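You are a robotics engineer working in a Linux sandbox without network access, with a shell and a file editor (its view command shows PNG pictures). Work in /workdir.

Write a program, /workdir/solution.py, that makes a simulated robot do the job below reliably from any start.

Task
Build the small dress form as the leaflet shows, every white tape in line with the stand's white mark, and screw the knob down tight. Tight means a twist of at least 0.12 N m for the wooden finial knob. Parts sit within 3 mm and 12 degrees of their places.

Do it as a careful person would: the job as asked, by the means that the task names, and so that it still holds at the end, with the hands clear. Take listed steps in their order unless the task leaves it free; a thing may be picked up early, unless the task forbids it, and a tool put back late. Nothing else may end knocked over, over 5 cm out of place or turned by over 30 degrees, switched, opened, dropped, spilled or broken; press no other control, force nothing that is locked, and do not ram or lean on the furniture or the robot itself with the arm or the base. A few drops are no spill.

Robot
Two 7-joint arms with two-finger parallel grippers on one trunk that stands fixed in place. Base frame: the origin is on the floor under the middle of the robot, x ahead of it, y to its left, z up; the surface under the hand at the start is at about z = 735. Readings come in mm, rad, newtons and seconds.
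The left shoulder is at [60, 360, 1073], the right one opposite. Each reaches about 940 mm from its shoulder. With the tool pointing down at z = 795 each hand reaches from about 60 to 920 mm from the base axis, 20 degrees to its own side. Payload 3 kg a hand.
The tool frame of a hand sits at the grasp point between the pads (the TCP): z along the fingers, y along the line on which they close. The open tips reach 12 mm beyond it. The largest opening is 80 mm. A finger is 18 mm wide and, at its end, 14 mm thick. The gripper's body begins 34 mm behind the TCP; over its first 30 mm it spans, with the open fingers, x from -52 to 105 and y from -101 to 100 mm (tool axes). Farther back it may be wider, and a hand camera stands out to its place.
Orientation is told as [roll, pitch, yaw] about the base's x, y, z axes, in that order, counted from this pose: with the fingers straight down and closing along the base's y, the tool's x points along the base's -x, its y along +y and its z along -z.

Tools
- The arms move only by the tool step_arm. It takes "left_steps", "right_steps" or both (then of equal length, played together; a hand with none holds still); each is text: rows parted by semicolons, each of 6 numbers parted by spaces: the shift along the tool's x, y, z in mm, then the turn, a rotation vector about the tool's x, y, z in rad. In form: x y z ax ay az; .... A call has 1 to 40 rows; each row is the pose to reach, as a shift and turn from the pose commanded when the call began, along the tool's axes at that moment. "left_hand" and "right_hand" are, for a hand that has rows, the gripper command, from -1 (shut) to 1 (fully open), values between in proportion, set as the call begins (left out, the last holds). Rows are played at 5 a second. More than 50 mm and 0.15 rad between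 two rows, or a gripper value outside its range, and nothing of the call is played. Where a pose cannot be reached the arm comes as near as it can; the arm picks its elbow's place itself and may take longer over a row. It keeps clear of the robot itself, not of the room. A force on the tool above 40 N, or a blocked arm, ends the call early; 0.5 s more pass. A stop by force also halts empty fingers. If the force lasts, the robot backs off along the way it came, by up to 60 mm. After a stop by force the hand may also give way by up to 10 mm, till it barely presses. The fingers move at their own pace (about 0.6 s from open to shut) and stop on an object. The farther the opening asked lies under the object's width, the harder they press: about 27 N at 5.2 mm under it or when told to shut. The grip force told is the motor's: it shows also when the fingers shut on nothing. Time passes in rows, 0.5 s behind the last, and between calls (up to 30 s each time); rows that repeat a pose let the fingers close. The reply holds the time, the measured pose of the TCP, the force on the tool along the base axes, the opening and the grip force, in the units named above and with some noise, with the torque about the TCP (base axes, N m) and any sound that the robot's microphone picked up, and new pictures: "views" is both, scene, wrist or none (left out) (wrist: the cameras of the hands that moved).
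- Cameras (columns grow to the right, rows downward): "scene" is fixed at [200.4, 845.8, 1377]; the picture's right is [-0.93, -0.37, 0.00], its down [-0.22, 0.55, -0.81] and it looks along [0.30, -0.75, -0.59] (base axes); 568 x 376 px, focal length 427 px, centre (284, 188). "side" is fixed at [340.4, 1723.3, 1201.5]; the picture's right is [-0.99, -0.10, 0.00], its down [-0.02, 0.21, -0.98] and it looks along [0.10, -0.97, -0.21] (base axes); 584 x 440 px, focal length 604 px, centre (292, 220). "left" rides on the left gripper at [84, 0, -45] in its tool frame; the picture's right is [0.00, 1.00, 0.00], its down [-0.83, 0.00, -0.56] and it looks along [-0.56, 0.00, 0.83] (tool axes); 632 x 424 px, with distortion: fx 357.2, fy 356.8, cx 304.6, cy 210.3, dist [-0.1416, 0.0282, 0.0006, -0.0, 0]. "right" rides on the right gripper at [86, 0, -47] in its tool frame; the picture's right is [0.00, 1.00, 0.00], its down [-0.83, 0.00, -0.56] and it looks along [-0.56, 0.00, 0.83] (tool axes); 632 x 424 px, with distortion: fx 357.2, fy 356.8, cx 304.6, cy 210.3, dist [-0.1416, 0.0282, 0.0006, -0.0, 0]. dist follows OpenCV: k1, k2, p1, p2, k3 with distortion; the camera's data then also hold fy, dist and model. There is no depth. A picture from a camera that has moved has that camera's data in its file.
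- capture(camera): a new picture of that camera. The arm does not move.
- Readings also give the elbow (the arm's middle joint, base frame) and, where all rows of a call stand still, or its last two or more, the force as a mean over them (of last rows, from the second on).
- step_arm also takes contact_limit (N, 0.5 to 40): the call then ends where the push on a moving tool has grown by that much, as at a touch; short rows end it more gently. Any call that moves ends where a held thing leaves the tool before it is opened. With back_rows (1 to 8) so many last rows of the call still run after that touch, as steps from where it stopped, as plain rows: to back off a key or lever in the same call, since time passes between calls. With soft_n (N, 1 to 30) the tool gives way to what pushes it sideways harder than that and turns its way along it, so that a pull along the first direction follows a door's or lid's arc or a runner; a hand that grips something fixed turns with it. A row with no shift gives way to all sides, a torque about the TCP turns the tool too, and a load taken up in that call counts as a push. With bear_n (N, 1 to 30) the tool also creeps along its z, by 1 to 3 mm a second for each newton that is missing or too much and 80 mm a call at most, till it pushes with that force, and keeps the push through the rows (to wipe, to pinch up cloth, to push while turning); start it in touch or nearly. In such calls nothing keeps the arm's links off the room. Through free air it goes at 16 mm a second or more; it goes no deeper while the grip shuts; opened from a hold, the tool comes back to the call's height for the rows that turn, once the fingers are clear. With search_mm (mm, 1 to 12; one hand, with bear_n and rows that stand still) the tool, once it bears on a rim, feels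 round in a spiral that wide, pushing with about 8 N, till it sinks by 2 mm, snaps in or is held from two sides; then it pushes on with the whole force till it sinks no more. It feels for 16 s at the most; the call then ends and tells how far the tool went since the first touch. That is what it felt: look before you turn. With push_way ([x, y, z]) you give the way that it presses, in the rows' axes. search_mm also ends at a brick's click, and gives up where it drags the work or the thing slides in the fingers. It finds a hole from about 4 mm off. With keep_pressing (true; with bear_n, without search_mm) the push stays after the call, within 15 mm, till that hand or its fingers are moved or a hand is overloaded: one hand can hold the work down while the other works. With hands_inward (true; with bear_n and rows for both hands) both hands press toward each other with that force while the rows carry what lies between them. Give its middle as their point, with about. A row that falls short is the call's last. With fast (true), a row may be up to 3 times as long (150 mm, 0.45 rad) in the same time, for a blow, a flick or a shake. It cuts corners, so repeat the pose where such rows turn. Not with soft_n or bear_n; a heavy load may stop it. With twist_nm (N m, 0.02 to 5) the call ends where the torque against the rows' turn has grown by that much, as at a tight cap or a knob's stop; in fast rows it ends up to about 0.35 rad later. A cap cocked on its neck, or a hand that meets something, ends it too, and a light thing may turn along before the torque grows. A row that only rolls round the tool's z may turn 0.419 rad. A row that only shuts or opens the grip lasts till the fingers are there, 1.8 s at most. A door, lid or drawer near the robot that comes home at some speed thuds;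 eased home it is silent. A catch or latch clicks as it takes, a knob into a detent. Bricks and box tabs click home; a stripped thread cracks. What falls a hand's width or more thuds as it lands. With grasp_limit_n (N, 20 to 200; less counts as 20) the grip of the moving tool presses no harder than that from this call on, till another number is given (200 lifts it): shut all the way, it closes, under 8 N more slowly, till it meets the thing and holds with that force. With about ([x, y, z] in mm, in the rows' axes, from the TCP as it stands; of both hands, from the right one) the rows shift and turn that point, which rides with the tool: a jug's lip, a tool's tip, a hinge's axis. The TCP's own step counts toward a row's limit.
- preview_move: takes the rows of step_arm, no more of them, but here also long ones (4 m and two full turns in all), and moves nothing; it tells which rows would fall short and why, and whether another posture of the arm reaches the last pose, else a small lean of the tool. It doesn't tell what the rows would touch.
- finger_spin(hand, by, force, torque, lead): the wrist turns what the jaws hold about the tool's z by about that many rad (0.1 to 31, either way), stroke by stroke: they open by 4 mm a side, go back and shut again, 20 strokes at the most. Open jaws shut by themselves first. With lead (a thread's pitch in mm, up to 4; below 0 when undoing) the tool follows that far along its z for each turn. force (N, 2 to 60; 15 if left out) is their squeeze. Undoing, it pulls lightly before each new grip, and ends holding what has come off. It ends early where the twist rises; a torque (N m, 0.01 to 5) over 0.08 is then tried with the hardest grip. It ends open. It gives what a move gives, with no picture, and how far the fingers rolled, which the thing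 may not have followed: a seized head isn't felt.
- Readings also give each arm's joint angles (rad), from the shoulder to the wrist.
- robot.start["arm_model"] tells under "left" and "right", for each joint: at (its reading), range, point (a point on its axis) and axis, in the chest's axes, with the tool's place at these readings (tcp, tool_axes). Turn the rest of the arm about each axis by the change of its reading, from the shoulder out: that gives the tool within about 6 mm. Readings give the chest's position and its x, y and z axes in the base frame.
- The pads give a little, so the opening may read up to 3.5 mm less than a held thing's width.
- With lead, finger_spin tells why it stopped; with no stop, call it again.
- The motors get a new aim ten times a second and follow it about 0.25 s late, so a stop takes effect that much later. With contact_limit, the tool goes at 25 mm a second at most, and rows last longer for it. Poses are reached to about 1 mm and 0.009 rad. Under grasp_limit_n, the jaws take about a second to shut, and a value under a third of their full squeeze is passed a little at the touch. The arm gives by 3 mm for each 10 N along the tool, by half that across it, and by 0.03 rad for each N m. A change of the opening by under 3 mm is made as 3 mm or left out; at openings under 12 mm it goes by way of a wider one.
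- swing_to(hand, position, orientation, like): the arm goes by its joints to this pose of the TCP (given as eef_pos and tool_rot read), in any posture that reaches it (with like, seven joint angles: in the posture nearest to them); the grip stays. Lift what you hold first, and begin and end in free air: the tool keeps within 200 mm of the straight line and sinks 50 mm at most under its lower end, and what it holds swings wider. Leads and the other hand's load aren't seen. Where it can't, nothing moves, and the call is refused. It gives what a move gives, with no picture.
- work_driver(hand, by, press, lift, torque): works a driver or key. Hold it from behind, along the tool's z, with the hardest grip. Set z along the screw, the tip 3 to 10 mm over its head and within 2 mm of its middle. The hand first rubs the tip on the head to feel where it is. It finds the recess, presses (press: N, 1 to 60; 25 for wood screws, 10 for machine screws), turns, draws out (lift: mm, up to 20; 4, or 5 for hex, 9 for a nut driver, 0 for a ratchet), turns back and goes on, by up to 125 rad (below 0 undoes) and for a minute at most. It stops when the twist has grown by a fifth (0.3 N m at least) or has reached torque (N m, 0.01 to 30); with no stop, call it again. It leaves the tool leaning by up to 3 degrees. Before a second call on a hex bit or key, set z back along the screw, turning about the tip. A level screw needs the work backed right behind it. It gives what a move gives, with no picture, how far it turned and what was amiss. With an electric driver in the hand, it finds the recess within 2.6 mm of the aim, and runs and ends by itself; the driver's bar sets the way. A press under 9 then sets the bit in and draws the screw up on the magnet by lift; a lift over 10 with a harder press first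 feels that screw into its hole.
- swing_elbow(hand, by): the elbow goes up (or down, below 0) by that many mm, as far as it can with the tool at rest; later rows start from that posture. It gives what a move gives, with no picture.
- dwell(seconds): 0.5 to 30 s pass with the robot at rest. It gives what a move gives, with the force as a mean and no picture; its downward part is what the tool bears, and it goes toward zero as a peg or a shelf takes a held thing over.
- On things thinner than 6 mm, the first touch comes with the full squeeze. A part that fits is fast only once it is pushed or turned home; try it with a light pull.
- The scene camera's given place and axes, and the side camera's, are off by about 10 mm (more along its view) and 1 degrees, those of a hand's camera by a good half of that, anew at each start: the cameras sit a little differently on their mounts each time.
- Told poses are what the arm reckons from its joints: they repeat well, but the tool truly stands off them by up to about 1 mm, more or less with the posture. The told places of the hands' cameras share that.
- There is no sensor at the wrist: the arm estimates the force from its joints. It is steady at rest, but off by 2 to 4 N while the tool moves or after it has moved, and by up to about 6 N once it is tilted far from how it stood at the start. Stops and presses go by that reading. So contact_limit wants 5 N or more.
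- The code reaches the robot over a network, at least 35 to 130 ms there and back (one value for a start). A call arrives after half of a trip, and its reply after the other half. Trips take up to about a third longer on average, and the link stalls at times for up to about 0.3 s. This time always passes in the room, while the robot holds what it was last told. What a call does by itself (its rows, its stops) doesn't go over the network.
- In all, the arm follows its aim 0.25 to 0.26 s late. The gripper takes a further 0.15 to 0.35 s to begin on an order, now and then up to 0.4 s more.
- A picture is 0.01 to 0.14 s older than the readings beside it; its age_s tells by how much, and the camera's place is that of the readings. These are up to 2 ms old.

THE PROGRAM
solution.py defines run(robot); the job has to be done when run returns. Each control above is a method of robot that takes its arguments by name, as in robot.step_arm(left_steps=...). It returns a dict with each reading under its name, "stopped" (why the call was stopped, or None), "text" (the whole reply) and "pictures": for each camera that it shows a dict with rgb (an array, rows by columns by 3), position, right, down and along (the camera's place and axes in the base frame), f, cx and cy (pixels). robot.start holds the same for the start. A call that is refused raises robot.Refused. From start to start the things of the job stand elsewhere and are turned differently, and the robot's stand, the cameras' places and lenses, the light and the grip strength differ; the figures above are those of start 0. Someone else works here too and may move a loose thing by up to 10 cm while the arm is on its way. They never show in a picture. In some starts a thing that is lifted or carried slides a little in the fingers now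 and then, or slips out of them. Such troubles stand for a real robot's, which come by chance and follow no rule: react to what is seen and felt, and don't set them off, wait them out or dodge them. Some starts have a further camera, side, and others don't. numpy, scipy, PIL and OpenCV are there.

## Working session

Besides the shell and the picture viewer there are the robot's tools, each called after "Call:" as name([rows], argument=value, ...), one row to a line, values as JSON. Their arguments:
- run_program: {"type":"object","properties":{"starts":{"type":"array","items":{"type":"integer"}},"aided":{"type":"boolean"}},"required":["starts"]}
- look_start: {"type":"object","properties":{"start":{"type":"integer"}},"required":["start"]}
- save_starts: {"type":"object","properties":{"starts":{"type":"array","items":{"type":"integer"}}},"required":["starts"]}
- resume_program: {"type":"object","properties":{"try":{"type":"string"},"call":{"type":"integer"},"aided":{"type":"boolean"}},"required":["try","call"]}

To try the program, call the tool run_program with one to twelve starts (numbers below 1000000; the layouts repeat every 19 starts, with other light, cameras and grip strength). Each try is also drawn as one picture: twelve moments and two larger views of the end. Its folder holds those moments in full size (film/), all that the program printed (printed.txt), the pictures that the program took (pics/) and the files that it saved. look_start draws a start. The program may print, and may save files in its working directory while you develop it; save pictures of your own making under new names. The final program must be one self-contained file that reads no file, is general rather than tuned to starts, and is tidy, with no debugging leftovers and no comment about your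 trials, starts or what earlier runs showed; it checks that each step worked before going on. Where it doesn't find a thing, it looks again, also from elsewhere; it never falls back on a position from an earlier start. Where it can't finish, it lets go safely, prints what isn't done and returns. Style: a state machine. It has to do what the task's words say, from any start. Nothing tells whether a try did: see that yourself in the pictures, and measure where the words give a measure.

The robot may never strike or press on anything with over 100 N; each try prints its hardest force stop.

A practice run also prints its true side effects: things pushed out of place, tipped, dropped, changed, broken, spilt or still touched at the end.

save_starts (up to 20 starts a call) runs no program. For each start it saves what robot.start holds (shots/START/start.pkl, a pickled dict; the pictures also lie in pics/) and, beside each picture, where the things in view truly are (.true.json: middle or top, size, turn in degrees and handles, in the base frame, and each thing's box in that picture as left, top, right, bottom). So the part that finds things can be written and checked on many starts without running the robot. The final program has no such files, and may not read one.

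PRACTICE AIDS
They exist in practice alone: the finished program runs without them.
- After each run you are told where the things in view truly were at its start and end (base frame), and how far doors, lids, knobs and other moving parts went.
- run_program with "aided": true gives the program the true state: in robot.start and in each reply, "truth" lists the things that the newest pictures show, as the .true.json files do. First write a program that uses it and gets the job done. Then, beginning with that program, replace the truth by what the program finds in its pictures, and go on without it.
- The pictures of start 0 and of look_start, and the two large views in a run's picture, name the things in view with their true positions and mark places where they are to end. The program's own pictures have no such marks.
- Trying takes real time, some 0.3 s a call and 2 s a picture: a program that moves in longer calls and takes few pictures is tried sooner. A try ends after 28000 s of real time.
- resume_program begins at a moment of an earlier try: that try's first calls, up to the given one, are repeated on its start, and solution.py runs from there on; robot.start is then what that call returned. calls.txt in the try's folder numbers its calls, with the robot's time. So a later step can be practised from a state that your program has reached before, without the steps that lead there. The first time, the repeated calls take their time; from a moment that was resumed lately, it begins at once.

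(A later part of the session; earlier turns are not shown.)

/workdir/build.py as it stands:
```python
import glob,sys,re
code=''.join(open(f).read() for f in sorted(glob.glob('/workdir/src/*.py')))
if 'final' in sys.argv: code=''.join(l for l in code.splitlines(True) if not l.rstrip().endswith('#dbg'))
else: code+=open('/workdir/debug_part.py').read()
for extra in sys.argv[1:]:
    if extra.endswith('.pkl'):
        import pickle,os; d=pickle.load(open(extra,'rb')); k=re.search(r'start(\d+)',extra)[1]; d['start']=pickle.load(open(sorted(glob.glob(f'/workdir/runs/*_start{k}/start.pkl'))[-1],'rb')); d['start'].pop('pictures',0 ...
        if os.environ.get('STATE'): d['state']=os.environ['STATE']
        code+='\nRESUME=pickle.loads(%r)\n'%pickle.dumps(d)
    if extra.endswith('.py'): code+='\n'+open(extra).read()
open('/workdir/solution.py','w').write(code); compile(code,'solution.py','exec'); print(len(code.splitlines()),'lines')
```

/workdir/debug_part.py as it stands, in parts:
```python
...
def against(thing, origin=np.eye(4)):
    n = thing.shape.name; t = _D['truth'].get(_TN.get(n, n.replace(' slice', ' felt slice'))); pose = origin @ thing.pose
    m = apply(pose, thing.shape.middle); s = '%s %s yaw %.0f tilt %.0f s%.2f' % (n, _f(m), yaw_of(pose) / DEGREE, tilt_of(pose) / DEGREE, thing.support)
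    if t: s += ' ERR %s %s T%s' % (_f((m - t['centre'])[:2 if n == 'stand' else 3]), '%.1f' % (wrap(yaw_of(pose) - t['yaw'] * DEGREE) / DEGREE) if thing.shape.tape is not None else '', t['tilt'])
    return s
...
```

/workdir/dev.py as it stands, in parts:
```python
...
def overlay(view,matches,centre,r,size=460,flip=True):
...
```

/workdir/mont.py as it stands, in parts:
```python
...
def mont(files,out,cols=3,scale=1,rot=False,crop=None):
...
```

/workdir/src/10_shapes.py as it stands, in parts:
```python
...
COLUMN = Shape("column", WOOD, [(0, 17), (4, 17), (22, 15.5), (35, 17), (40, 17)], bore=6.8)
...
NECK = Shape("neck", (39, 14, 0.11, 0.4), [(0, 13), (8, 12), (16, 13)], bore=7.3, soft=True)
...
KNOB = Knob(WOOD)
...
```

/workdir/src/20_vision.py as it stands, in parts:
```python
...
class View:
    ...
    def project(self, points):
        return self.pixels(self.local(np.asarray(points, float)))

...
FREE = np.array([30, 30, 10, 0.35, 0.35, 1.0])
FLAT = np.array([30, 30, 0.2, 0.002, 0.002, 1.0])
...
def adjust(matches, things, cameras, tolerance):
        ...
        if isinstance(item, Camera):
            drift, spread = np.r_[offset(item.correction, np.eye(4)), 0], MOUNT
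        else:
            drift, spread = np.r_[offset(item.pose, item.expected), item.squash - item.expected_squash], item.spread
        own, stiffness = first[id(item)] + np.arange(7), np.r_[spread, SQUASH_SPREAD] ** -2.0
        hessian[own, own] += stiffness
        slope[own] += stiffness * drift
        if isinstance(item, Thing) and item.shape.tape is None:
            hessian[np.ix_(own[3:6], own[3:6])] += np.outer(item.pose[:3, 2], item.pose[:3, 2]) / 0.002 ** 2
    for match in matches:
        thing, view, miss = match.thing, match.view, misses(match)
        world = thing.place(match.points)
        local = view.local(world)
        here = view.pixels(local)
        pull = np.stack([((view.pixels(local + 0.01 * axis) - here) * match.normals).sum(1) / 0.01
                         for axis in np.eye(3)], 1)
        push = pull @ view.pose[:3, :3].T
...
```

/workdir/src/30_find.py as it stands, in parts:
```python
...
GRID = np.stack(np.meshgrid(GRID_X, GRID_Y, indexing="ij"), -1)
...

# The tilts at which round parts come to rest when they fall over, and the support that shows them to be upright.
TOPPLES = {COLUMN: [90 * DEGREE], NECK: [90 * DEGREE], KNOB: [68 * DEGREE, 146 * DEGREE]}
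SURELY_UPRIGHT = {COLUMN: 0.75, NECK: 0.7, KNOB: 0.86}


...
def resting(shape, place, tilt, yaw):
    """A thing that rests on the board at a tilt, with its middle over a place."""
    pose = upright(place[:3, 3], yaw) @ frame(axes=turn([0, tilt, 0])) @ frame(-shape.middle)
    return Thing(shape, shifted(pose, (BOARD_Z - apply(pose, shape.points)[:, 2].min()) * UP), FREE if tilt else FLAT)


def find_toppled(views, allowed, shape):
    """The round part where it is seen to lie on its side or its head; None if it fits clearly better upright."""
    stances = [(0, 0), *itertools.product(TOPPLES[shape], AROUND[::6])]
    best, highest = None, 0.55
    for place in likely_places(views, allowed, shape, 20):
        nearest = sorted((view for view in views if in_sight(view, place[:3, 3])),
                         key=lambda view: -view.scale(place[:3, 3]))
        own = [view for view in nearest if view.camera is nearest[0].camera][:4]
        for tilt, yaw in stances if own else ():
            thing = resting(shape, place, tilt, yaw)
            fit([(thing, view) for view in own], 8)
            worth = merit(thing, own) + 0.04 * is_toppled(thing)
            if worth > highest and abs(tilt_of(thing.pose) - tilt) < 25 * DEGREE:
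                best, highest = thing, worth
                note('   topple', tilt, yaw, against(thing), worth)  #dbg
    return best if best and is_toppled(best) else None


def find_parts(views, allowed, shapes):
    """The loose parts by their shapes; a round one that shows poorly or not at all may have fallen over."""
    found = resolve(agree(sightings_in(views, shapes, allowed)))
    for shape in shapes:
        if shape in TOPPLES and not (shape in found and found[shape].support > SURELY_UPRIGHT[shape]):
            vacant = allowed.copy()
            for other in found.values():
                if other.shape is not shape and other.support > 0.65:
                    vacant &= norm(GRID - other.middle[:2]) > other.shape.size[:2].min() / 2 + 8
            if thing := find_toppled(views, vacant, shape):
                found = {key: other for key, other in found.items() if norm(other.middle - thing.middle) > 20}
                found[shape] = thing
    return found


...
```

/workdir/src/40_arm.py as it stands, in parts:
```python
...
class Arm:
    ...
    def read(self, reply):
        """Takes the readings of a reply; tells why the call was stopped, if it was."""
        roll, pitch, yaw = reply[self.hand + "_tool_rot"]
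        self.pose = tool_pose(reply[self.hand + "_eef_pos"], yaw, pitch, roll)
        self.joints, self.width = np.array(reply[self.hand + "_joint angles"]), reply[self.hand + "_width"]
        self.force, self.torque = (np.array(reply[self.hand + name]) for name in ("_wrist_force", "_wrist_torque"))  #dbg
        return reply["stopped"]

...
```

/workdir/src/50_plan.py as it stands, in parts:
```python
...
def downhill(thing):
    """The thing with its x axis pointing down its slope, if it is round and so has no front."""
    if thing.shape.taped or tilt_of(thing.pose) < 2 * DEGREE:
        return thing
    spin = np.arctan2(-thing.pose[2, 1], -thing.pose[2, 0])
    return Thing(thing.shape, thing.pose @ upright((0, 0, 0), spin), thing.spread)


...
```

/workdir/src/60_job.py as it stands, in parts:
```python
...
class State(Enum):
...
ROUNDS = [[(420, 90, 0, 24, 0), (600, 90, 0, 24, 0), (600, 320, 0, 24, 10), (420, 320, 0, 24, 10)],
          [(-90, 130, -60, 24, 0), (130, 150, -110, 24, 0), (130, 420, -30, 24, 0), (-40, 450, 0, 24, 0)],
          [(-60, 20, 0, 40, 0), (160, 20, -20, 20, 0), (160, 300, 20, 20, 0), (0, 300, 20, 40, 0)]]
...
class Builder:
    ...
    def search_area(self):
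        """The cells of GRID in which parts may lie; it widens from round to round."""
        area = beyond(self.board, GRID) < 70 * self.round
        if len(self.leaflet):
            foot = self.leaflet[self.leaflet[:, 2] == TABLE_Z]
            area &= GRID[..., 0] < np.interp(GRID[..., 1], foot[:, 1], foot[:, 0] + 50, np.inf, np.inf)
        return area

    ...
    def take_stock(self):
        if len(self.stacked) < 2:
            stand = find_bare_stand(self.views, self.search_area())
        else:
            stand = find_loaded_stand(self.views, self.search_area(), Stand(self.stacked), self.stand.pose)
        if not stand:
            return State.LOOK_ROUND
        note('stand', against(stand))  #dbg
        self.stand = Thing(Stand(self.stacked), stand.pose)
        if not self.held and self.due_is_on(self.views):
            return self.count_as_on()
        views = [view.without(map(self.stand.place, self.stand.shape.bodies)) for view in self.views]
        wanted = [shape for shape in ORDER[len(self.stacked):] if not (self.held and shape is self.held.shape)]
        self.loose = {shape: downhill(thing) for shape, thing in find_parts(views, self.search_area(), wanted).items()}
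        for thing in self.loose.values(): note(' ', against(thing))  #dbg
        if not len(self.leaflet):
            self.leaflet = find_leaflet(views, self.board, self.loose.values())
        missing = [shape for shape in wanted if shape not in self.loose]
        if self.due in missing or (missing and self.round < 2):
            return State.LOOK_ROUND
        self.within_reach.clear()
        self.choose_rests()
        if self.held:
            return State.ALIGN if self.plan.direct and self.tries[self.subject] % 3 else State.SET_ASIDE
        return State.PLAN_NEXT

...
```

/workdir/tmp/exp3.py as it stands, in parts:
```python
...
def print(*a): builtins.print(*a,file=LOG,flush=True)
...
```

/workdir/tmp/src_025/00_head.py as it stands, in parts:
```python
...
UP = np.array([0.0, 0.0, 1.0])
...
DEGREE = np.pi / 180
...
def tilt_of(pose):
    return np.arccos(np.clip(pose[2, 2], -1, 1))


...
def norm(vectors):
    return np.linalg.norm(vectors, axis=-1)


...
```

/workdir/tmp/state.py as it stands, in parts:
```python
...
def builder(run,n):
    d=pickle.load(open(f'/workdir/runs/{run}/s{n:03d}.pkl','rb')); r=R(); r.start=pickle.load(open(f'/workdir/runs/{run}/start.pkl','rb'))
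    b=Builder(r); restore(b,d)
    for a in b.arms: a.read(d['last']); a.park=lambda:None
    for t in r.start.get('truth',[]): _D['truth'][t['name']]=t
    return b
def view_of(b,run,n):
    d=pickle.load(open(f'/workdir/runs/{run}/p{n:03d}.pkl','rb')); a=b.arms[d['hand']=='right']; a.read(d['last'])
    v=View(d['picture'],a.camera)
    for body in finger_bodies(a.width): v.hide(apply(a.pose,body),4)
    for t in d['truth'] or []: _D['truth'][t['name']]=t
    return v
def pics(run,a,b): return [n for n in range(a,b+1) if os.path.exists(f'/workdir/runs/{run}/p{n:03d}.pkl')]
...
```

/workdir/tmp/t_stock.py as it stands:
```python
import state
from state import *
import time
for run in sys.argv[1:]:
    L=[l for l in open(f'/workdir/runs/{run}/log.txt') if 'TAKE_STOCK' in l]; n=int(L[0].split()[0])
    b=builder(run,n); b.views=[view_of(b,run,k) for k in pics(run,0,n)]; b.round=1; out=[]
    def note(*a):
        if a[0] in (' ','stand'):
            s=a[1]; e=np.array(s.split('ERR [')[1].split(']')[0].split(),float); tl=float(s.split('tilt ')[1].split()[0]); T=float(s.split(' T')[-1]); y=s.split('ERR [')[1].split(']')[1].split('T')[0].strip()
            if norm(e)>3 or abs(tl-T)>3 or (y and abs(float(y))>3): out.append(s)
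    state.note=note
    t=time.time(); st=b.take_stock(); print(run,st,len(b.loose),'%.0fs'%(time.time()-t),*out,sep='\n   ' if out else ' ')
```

View /workdir/tmp/o2.png

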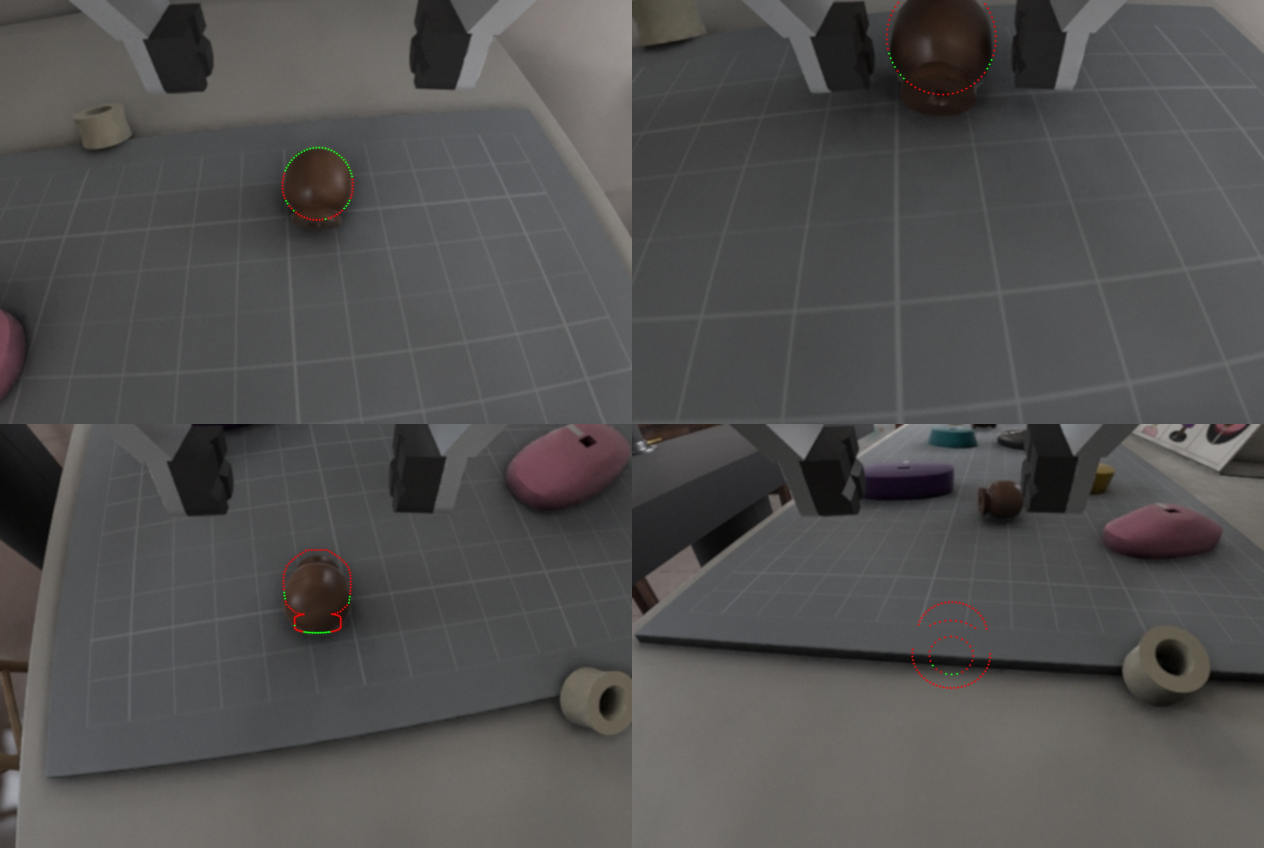

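```bash
cd /workdir && python - <<'EOF'
p='src/30_find.py'; s=open(p).read()
s=s.replace('''TOPPLES = {COLUMN: [90 * DEGREE], NECK: [90 * DEGREE], KNOB: [68 * DEGREE, 146 * DEGREE]}
SURELY_UPRIGHT = {COLUMN: 0.75, NECK: 0.7, KNOB: 0.86}
''','''TOPPLES = {COLUMN: [90 * DEGREE], KNOB: [69 * DEGREE, 90 * DEGREE, 146 * DEGREE]}
SURELY_UPRIGHT = {COLUMN: 0.75, KNOB: 0.86}
''')
s=s.replace("* UP), FREE if tilt else FLAT)","* UP), FLAT)")
s=s.replace("if worth > highest and abs(tilt_of(thing.pose) - tilt) < 25 * DEGREE:","if worth > highest:")
s=s.replace("tilts at which round parts come","tilts at which the wooden parts come")
s=s.replace('"""The round part where it is seen','"""The wooden part where it is seen').replace("a round one that shows poorly","a wooden one that shows poorly")
open(p,'w').write(s)
p='src/60_job.py'; s=open(p).read()
s=s.replace('''        if self.due in missing or (missing and self.round < 2):
            return State.LOOK_ROUND
''','''        rounds = min(max(1 + bool(missing), self.tries[self.subject] - 1), len(ROUNDS))
        if self.due in missing or self.round < rounds:
            return State.LOOK_ROUND
''')
open(p,'w').write(s)
EOF
grep -n "wooden" src/30_find.py | cut -c1-140
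cd tmp; cat > t_lying5.py <<'EOF'
import state,time
from state import *
state.note=lambda *a:None
ims=[]
for a in sys.argv[2:]:
    run,n=a.split(':'); n=int(n); b=builder(run,n); b.round=1
    V=[view_of(b,run,k) for k in pics(run,0,n)[-8:]]
    t=state._D['truth']['wooden finial knob']; area=b.search_area()&(norm(GRID-t['centre'][:2])<40)
    th=find_toppled(V,area,KNOB)
    print(run,n,th and against(downhill(th)),th and '%.2f'%th.support)
    if th: ims+=([overlay(m.view,[m],m.view.project(th.middle),26,130) for m in th.matches[:4]]+[np.zeros((130,130,3),np.uint8)]*4)[:4]
mont(ims,sys.argv[1],cols=12)
EOF
export OMP_NUM_THREADS=1 OPENBLAS_NUM_THREADS=1; timeout 560 python t_lying5.py /workdir/tmp/o2.png 039_start113:{112,153,189,218,244,272,298} 036_start113:138 036_start112:{116,173,246} 036_start114:{94,135,182,217,252} 035_start107:167 035_start108:219 035_start109:154
```

```text
260:# The tilts at which the wooden parts come to rest when they fall over, and the support that shows them to be upright.
276:    """The wooden part where it is seen to lie on its side or its head; None if it fits clearly better upright."""
294:    """The loose parts by their shapes; a wooden one that shows poorly or not at all may have fallen over."""
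039_start113 112 knob [520.0 -351.6 754.4] yaw 17 tilt 90 s0.00 ERR [-0.0 0.4 -0.6]  T90 0.80
039_start113 153 knob [519.6 -351.4 754.4] yaw 16 tilt 90 s0.00 ERR [-0.4 0.6 -0.6]  T90 0.80
039_start113 189 knob [470.5 -443.1 754.4] yaw -97 tilt 90 s0.00 ERR [-0.5 0.9 -0.6]  T70 0.76
039_start113 218 knob [470.5 -443.1 754.4] yaw -99 tilt 90 s0.00 ERR [-0.5 0.9 -0.6]  T70 0.78
039_start113 244 knob [470.4 -443.0 754.4] yaw -98 tilt 90 s0.00 ERR [-0.6 1.0 -0.6]  T70 0.76
039_start113 272 knob [470.5 -443.1 754.4] yaw -99 tilt 90 s0.00 ERR [-0.5 0.9 -0.6]  T70 0.77
039_start113 298 knob [470.7 -443.0 754.4] yaw -100 tilt 90 s0.00 ERR [-0.3 1.0 -0.6]  T70 0.73
036_start113 138 knob [500.4 -327.1 755.3] yaw 45 tilt 69 s0.00 ERR [-0.6 0.9 0.3]  T71 0.95
036_start112 116 knob [557.9 -249.5 755.3] yaw 90 tilt 69 s0.00 ERR [-2.1 0.5 0.3]  T70 0.75
036_start112 173 knob [523.6 -209.1 755.3] yaw 45 tilt 69 s0.00 ERR [-1.4 -0.1 0.3]  T68 0.86
036_start112 246 knob [589.9 -166.1 755.3] yaw -91 tilt 69 s0.00 ERR [-1.1 -0.1 0.3]  T68 0.91
036_start114 94 None None
036_start114 135 None None
036_start114 182 knob [455.9 -222.2 756.4] yaw 135 tilt 146 s0.00 ERR [-1.1 -0.2 0.4]  T146 0.83
036_start114 217 knob [600.3 162.8 754.4] yaw 151 tilt 90 s0.00 ERR [0.3 -1.2 -0.6]  T90 0.85
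036_start114 252 knob [465.0 -173.3 754.4] yaw 39 tilt 90 s0.00 ERR [-1.0 0.7 -0.6]  T90 0.82
035_start107 167 knob [453.0 323.4 756.3] yaw -135 tilt 146 s0.00 ERR [1.0 -0.6 0.3]  T146 0.93
035_start108 219 knob [573.0 144.1 756.3] yaw -45 tilt 146 s0.00 ERR [-1.0 1.1 0.3]  T146 0.95
035_start109 154 knob [422.1 -124.2 756.3] yaw 90 tilt 146 s0.00 ERR [0.1 0.8 0.3]  T60 0.70
```

View /workdir/tmp/o2.png

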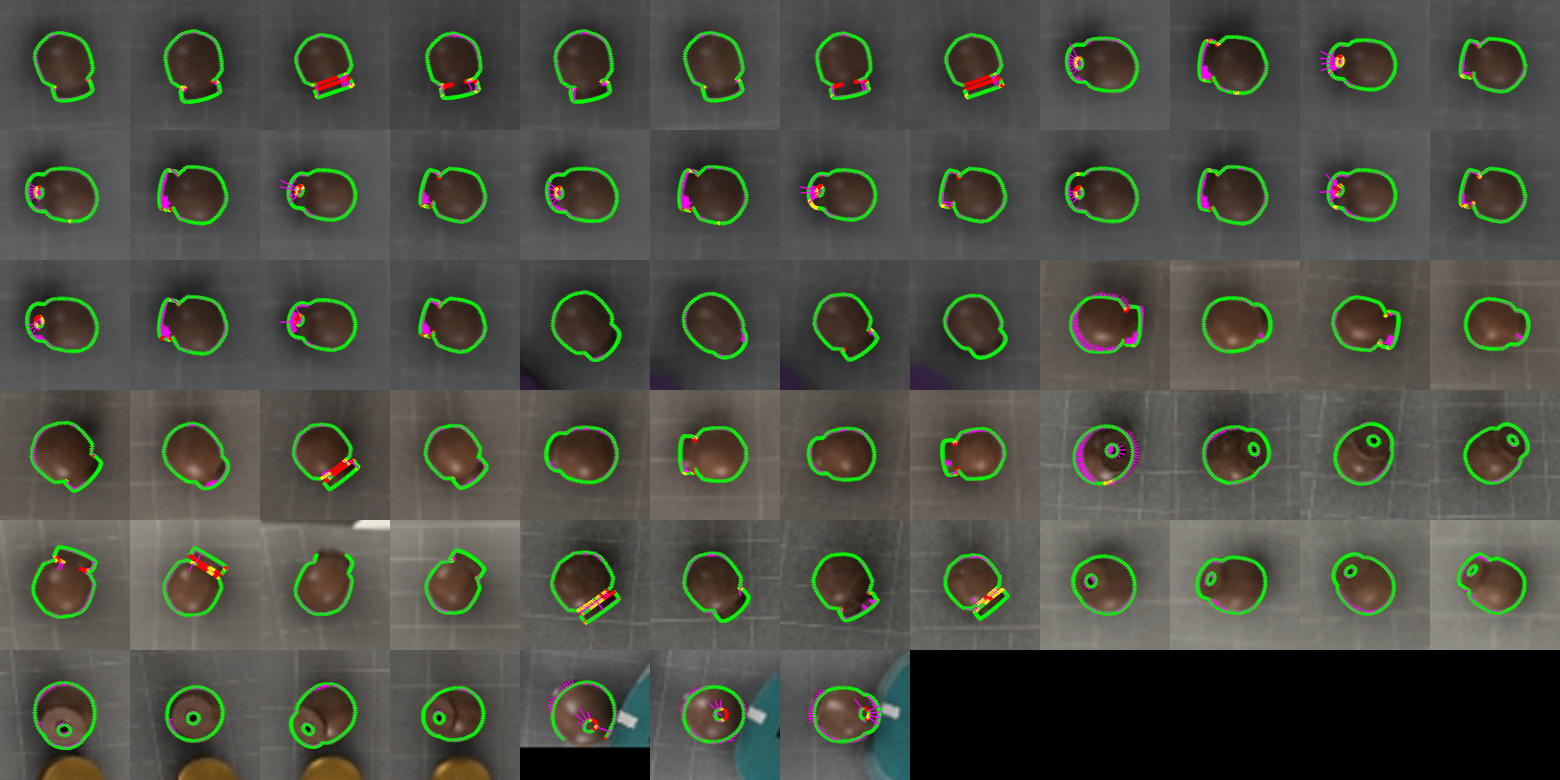

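```bash
cd /workdir && sed -i 's|item.pose\[:3, 2\]) / 0.002 \*\* 2|item.pose[:3, 2]) / 0.04 ** 2|' src/20_vision.py && grep -n "0.04 \*\* 2" src/20_vision.py; cd tmp; export OMP_NUM_THREADS=1 OPENBLAS_NUM_THREADS=1; timeout 560 python t_lying5.py /workdir/tmp/o2.png 039_start113:{112,153,189,218,244,272,298} 036_start113:138 036_start112:{116,173,246} 036_start114:{94,135,182,217,252} 035_start107:167 035_start108:219 035_start109:154
```

```text
229:            hessian[np.ix_(own[3:6], own[3:6])] += np.outer(item.pose[:3, 2], item.pose[:3, 2]) / 0.04 ** 2
039_start113 112 knob [520.3 -351.3 755.3] yaw 20 tilt 69 s0.00 ERR [0.3 0.7 0.3]  T90 0.87
039_start113 153 knob [519.9 -351.0 755.3] yaw 21 tilt 69 s0.00 ERR [-0.1 1.0 0.3]  T90 0.89
039_start113 189 knob [470.5 -443.1 754.4] yaw -97 tilt 90 s0.00 ERR [-0.5 0.9 -0.6]  T70 0.76
039_start113 218 knob [470.5 -443.1 754.4] yaw -99 tilt 90 s0.00 ERR [-0.5 0.9 -0.6]  T70 0.78
039_start113 244 knob [470.4 -443.0 754.4] yaw -98 tilt 90 s0.00 ERR [-0.6 1.0 -0.6]  T70 0.76
039_start113 272 knob [470.5 -443.1 754.4] yaw -99 tilt 90 s0.00 ERR [-0.5 0.9 -0.6]  T70 0.77
039_start113 298 knob [470.6 -443.0 754.4] yaw -99 tilt 90 s0.00 ERR [-0.4 1.0 -0.6]  T70 0.73
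036_start113 138 knob [500.4 -327.2 755.3] yaw 43 tilt 69 s0.00 ERR [-0.6 0.8 0.3]  T71 0.96
036_start112 116 knob [558.1 -249.5 755.3] yaw 86 tilt 69 s0.00 ERR [-1.9 0.5 0.3]  T70 0.76
036_start112 173 knob [523.6 -209.1 755.3] yaw 44 tilt 69 s0.00 ERR [-1.4 -0.1 0.3]  T68 0.86
036_start112 246 knob [589.7 -166.1 755.3] yaw -94 tilt 69 s0.00 ERR [-1.3 -0.1 0.3]  T68 0.94
036_start114 94 knob [455.8 -127.7 755.4] yaw 110 tilt 69 s0.00 ERR [-1.2 -0.7 0.4]  T68 0.80
036_start114 135 knob [455.7 -127.4 755.4] yaw 109 tilt 69 s0.00 ERR [-1.3 -0.4 0.4]  T68 0.81
036_start114 182 knob [456.0 -222.1 756.4] yaw 133 tilt 146 s0.00 ERR [-1.0 -0.1 0.4]  T146 0.82
036_start114 217 knob [600.1 162.9 755.3] yaw 150 tilt 69 s0.00 ERR [0.1 -1.1 0.3]  T90 0.89
036_start114 252 knob [465.0 -173.3 754.4] yaw 39 tilt 90 s0.00 ERR [-1.0 0.7 -0.6]  T90 0.82
035_start107 167 knob [453.4 323.0 756.3] yaw -124 tilt 146 s0.00 ERR [1.4 -1.0 0.3]  T146 0.99
035_start108 219 knob [572.6 143.7 756.3] yaw -58 tilt 146 s0.00 ERR [-1.4 0.7 0.3]  T146 0.99
035_start109 154 knob [422.0 -124.3 755.3] yaw -107 tilt 69 s0.00 ERR [-0.0 0.7 -0.7]  T60 0.89
```

```bash
cd /workdir/tmp; export OMP_NUM_THREADS=1 OPENBLAS_NUM_THREADS=1; (timeout 560 python t_stock.py 037_start11{5,6,7,8,9} 039_start113 034_start100 034_start101 > a.txt & timeout 560 python t_stock.py 037_start12{0,1,2} 039_start12{3,4} 034_start10{2,3,4} > b.txt; wait); cat a.txt b.txt | cut -c1-150; cd ..; python build.py tmp/x_topple.py
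```

```text
037_start115 State.PLAN_NEXT 12 14s
037_start116 State.PLAN_NEXT 12 14s
037_start117 State.PLAN_NEXT 12 13s
037_start118 State.PLAN_NEXT 12 15s
037_start119 State.PLAN_NEXT 12 14s
039_start113 State.PLAN_NEXT 12 14s
034_start100 State.PLAN_NEXT 12 14s
034_start101 State.PLAN_NEXT 12 15s
037_start120 State.PLAN_NEXT 12 15s
037_start121 State.PLAN_NEXT 12 14s
037_start122 State.PLAN_NEXT 12 13s
039_start123 State.PLAN_NEXT 12 15s
039_start124 State.PLAN_NEXT 12 14s
034_start102 State.PLAN_NEXT 12 15s
034_start103 State.PLAN_NEXT 12 12s
034_start104 State.PLAN_NEXT 12 15s
1939 lines
```

Call:
run_program(starts=[113,125], aided=true)

```text
start 113: the program ran to its end; ended at 774 s after 356 calls; force stops 0; side effects: none; picture: runs/040_start113/film.png
truly, at the start (base frame, mm): iron dress form stand middle [570.0, -60.0, 869.0], turned -90.0 degrees; turned column middle [478.0, 37.0, 761.0], turned 20.0 degrees; purple felt slice middle [436.0, -291.0, 751.0], turned -174.0 degrees; blue felt slice middle [505.0, 332.0, 751.0], turned -79.0 degrees; teal felt slice middle [452.0, -72.0, 751.0], turned 146.0 degrees; green felt slice middle [657.0, 277.0, 751.0], turned -10.0 degrees; yellow felt slice middle [476.0, -519.0, 749.0], turned 119.0 degrees; orange felt slice middle [551.0, 203.0, 751.0], turned -59.0 degrees; red felt slice middle [370.0, 261.0, 751.0], turned 51.0 degrees; pink felt slice middle [627.0, -376.0, 752.0], turned -157.0 degrees; cream felt neck middle [581.0, -506.0, 747.0], turned -23.0 degrees; brass neck cap middle [550.0, 28.0, 746.0], turned -76.0 degrees; wooden finial knob middle [369.0, -50.0, 756.0], turned 71.0 degrees; dress form leaflet middle [864.0, 89.0, 868.0], turned -83.0 degrees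; dress form project board middle [525.0, -60.0, 738.0], turned -90.0 degrees
truly, at the end (base frame, mm): iron dress form stand middle [570.0, -60.0, 869.0], turned -90.0 degrees; turned column middle [438.0, 77.0, 761.0], turned 162.0 degrees; purple felt slice middle [436.0, -291.0, 751.0], turned -174.0 degrees; blue felt slice middle [505.0, 332.0, 751.0], turned -79.0 degrees; teal felt slice middle [452.0, -72.0, 751.0], turned 146.0 degrees; green felt slice middle [657.0, 277.0, 751.0], turned -10.0 degrees; yellow felt slice middle [476.0, -519.0, 749.0], turned 119.0 degrees; orange felt slice middle [551.0, 203.0, 751.0], turned -59.0 degrees; red felt slice middle [370.0, 261.0, 751.0], turned 51.0 degrees; pink felt slice middle [627.0, -376.0, 752.0], turned -157.0 degrees; cream felt neck middle [581.0, -506.0, 747.0], turned -23.0 degrees; brass neck cap middle [645.0, 49.0, 746.0], turned -75.0 degrees; wooden finial knob middle [591.0, -239.0, 756.0], turned -137.0 degrees
neck cap: it isn't where it was
| [('turned', 0), ('wooden', 0)] {'neck cap': 1}
knob: it was set aside to be taken anew
column: it was set aside to be taken anew
| [('turned', 180), ('wooden', 0)] {'knob': 1, 'column': 1}
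knob: it could only be set down aslant
| [('turned', 0), ('wooden', 0)] {'knob': 1}
knob: it could only be set down aslant
knob: it could only be set down aslant
| [('turned', 180), ('wooden', 0)] {'knob': 2}

start 125: the program ran to its end; ended at 668 s after 317 calls; force stops 0; side effects: none; picture: runs/040_start125/film.png
truly, at the start (base frame, mm): iron dress form stand middle [503.0, -22.0, 869.0], turned 114.0 degrees; turned column middle [316.0, 175.0, 761.0], turned -61.0 degrees; purple felt slice middle [443.0, -285.0, 751.0], turned -88.0 degrees; blue felt slice middle [554.0, 390.0, 751.0], turned 5.0 degrees; teal felt slice middle [370.0, 57.0, 751.0], turned 110.0 degrees; green felt slice middle [561.0, 207.0, 751.0], turned -60.0 degrees; yellow felt slice middle [330.0, -368.0, 751.0], turned 5.0 degrees; orange felt slice middle [430.0, 151.0, 751.0], turned -166.0 degrees; red felt slice middle [407.0, 306.0, 751.0], turned 172.0 degrees; pink felt slice middle [656.0, -85.0, 752.0], turned 147.0 degrees; cream felt neck middle [287.0, -134.0, 746.0], turned -104.0 degrees; brass neck cap middle [504.0, 290.0, 746.0], turned -120.0 degrees; wooden finial knob middle [515.0, -188.0, 756.0], turned -52.0 degrees; dress form project board middle [480.0, -33.0, 738.0], turned -91.0 degrees; dress form leaflet middle [844.0, 204.0, 868.0], turned -82.0 degrees
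truly, at the end (base frame, mm): iron dress form stand middle [503.0, -22.0, 869.0], turned 114.0 degrees; turned column middle [573.0, -253.0, 761.0], turned 76.0 degrees; purple felt slice middle [443.0, -285.0, 751.0], turned -88.0 degrees; blue felt slice middle [554.0, 390.0, 751.0], turned 5.0 degrees; teal felt slice middle [370.0, 57.0, 751.0], turned 110.0 degrees; green felt slice middle [561.0, 207.0, 751.0], turned -60.0 degrees; yellow felt slice middle [330.0, -368.0, 751.0], turned 5.0 degrees; orange felt slice middle [430.0, 151.0, 751.0], turned -166.0 degrees; red felt slice middle [407.0, 306.0, 751.0], turned 172.0 degrees; pink felt slice middle [656.0, -85.0, 752.0], turned 147.0 degrees; cream felt neck middle [287.0, -134.0, 746.0], turned -104.0 degrees; brass neck cap middle [504.0, 290.0, 746.0], turned -120.0 degrees; wooden finial knob middle [570.0, -412.0, 756.0], turned -168.0 degrees
| [('turned', 0), ('wooden', 0)] {}
column: stopped in row 5 (right hand): the held thing left the tool; the commanded pose is now the measured one
knob: it could only be set down aslant
column: it was set aside to be taken anew
| [('turned', 180), ('wooden', 0)] {'column': 2, 'knob': 1}
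knob: it isn't between the fingers
knob: it was set aside to be taken anew
| [('turned', 0), ('wooden', 0)] {'knob': 2}
knob: it was set aside to be taken anew
column: it was set aside to be taken anew
| [('turned', 0), ('wooden', 0)] {'knob': 1, 'column': 1}
```

```bash
cd /workdir && python build.py
```

```text
1910 lines
```

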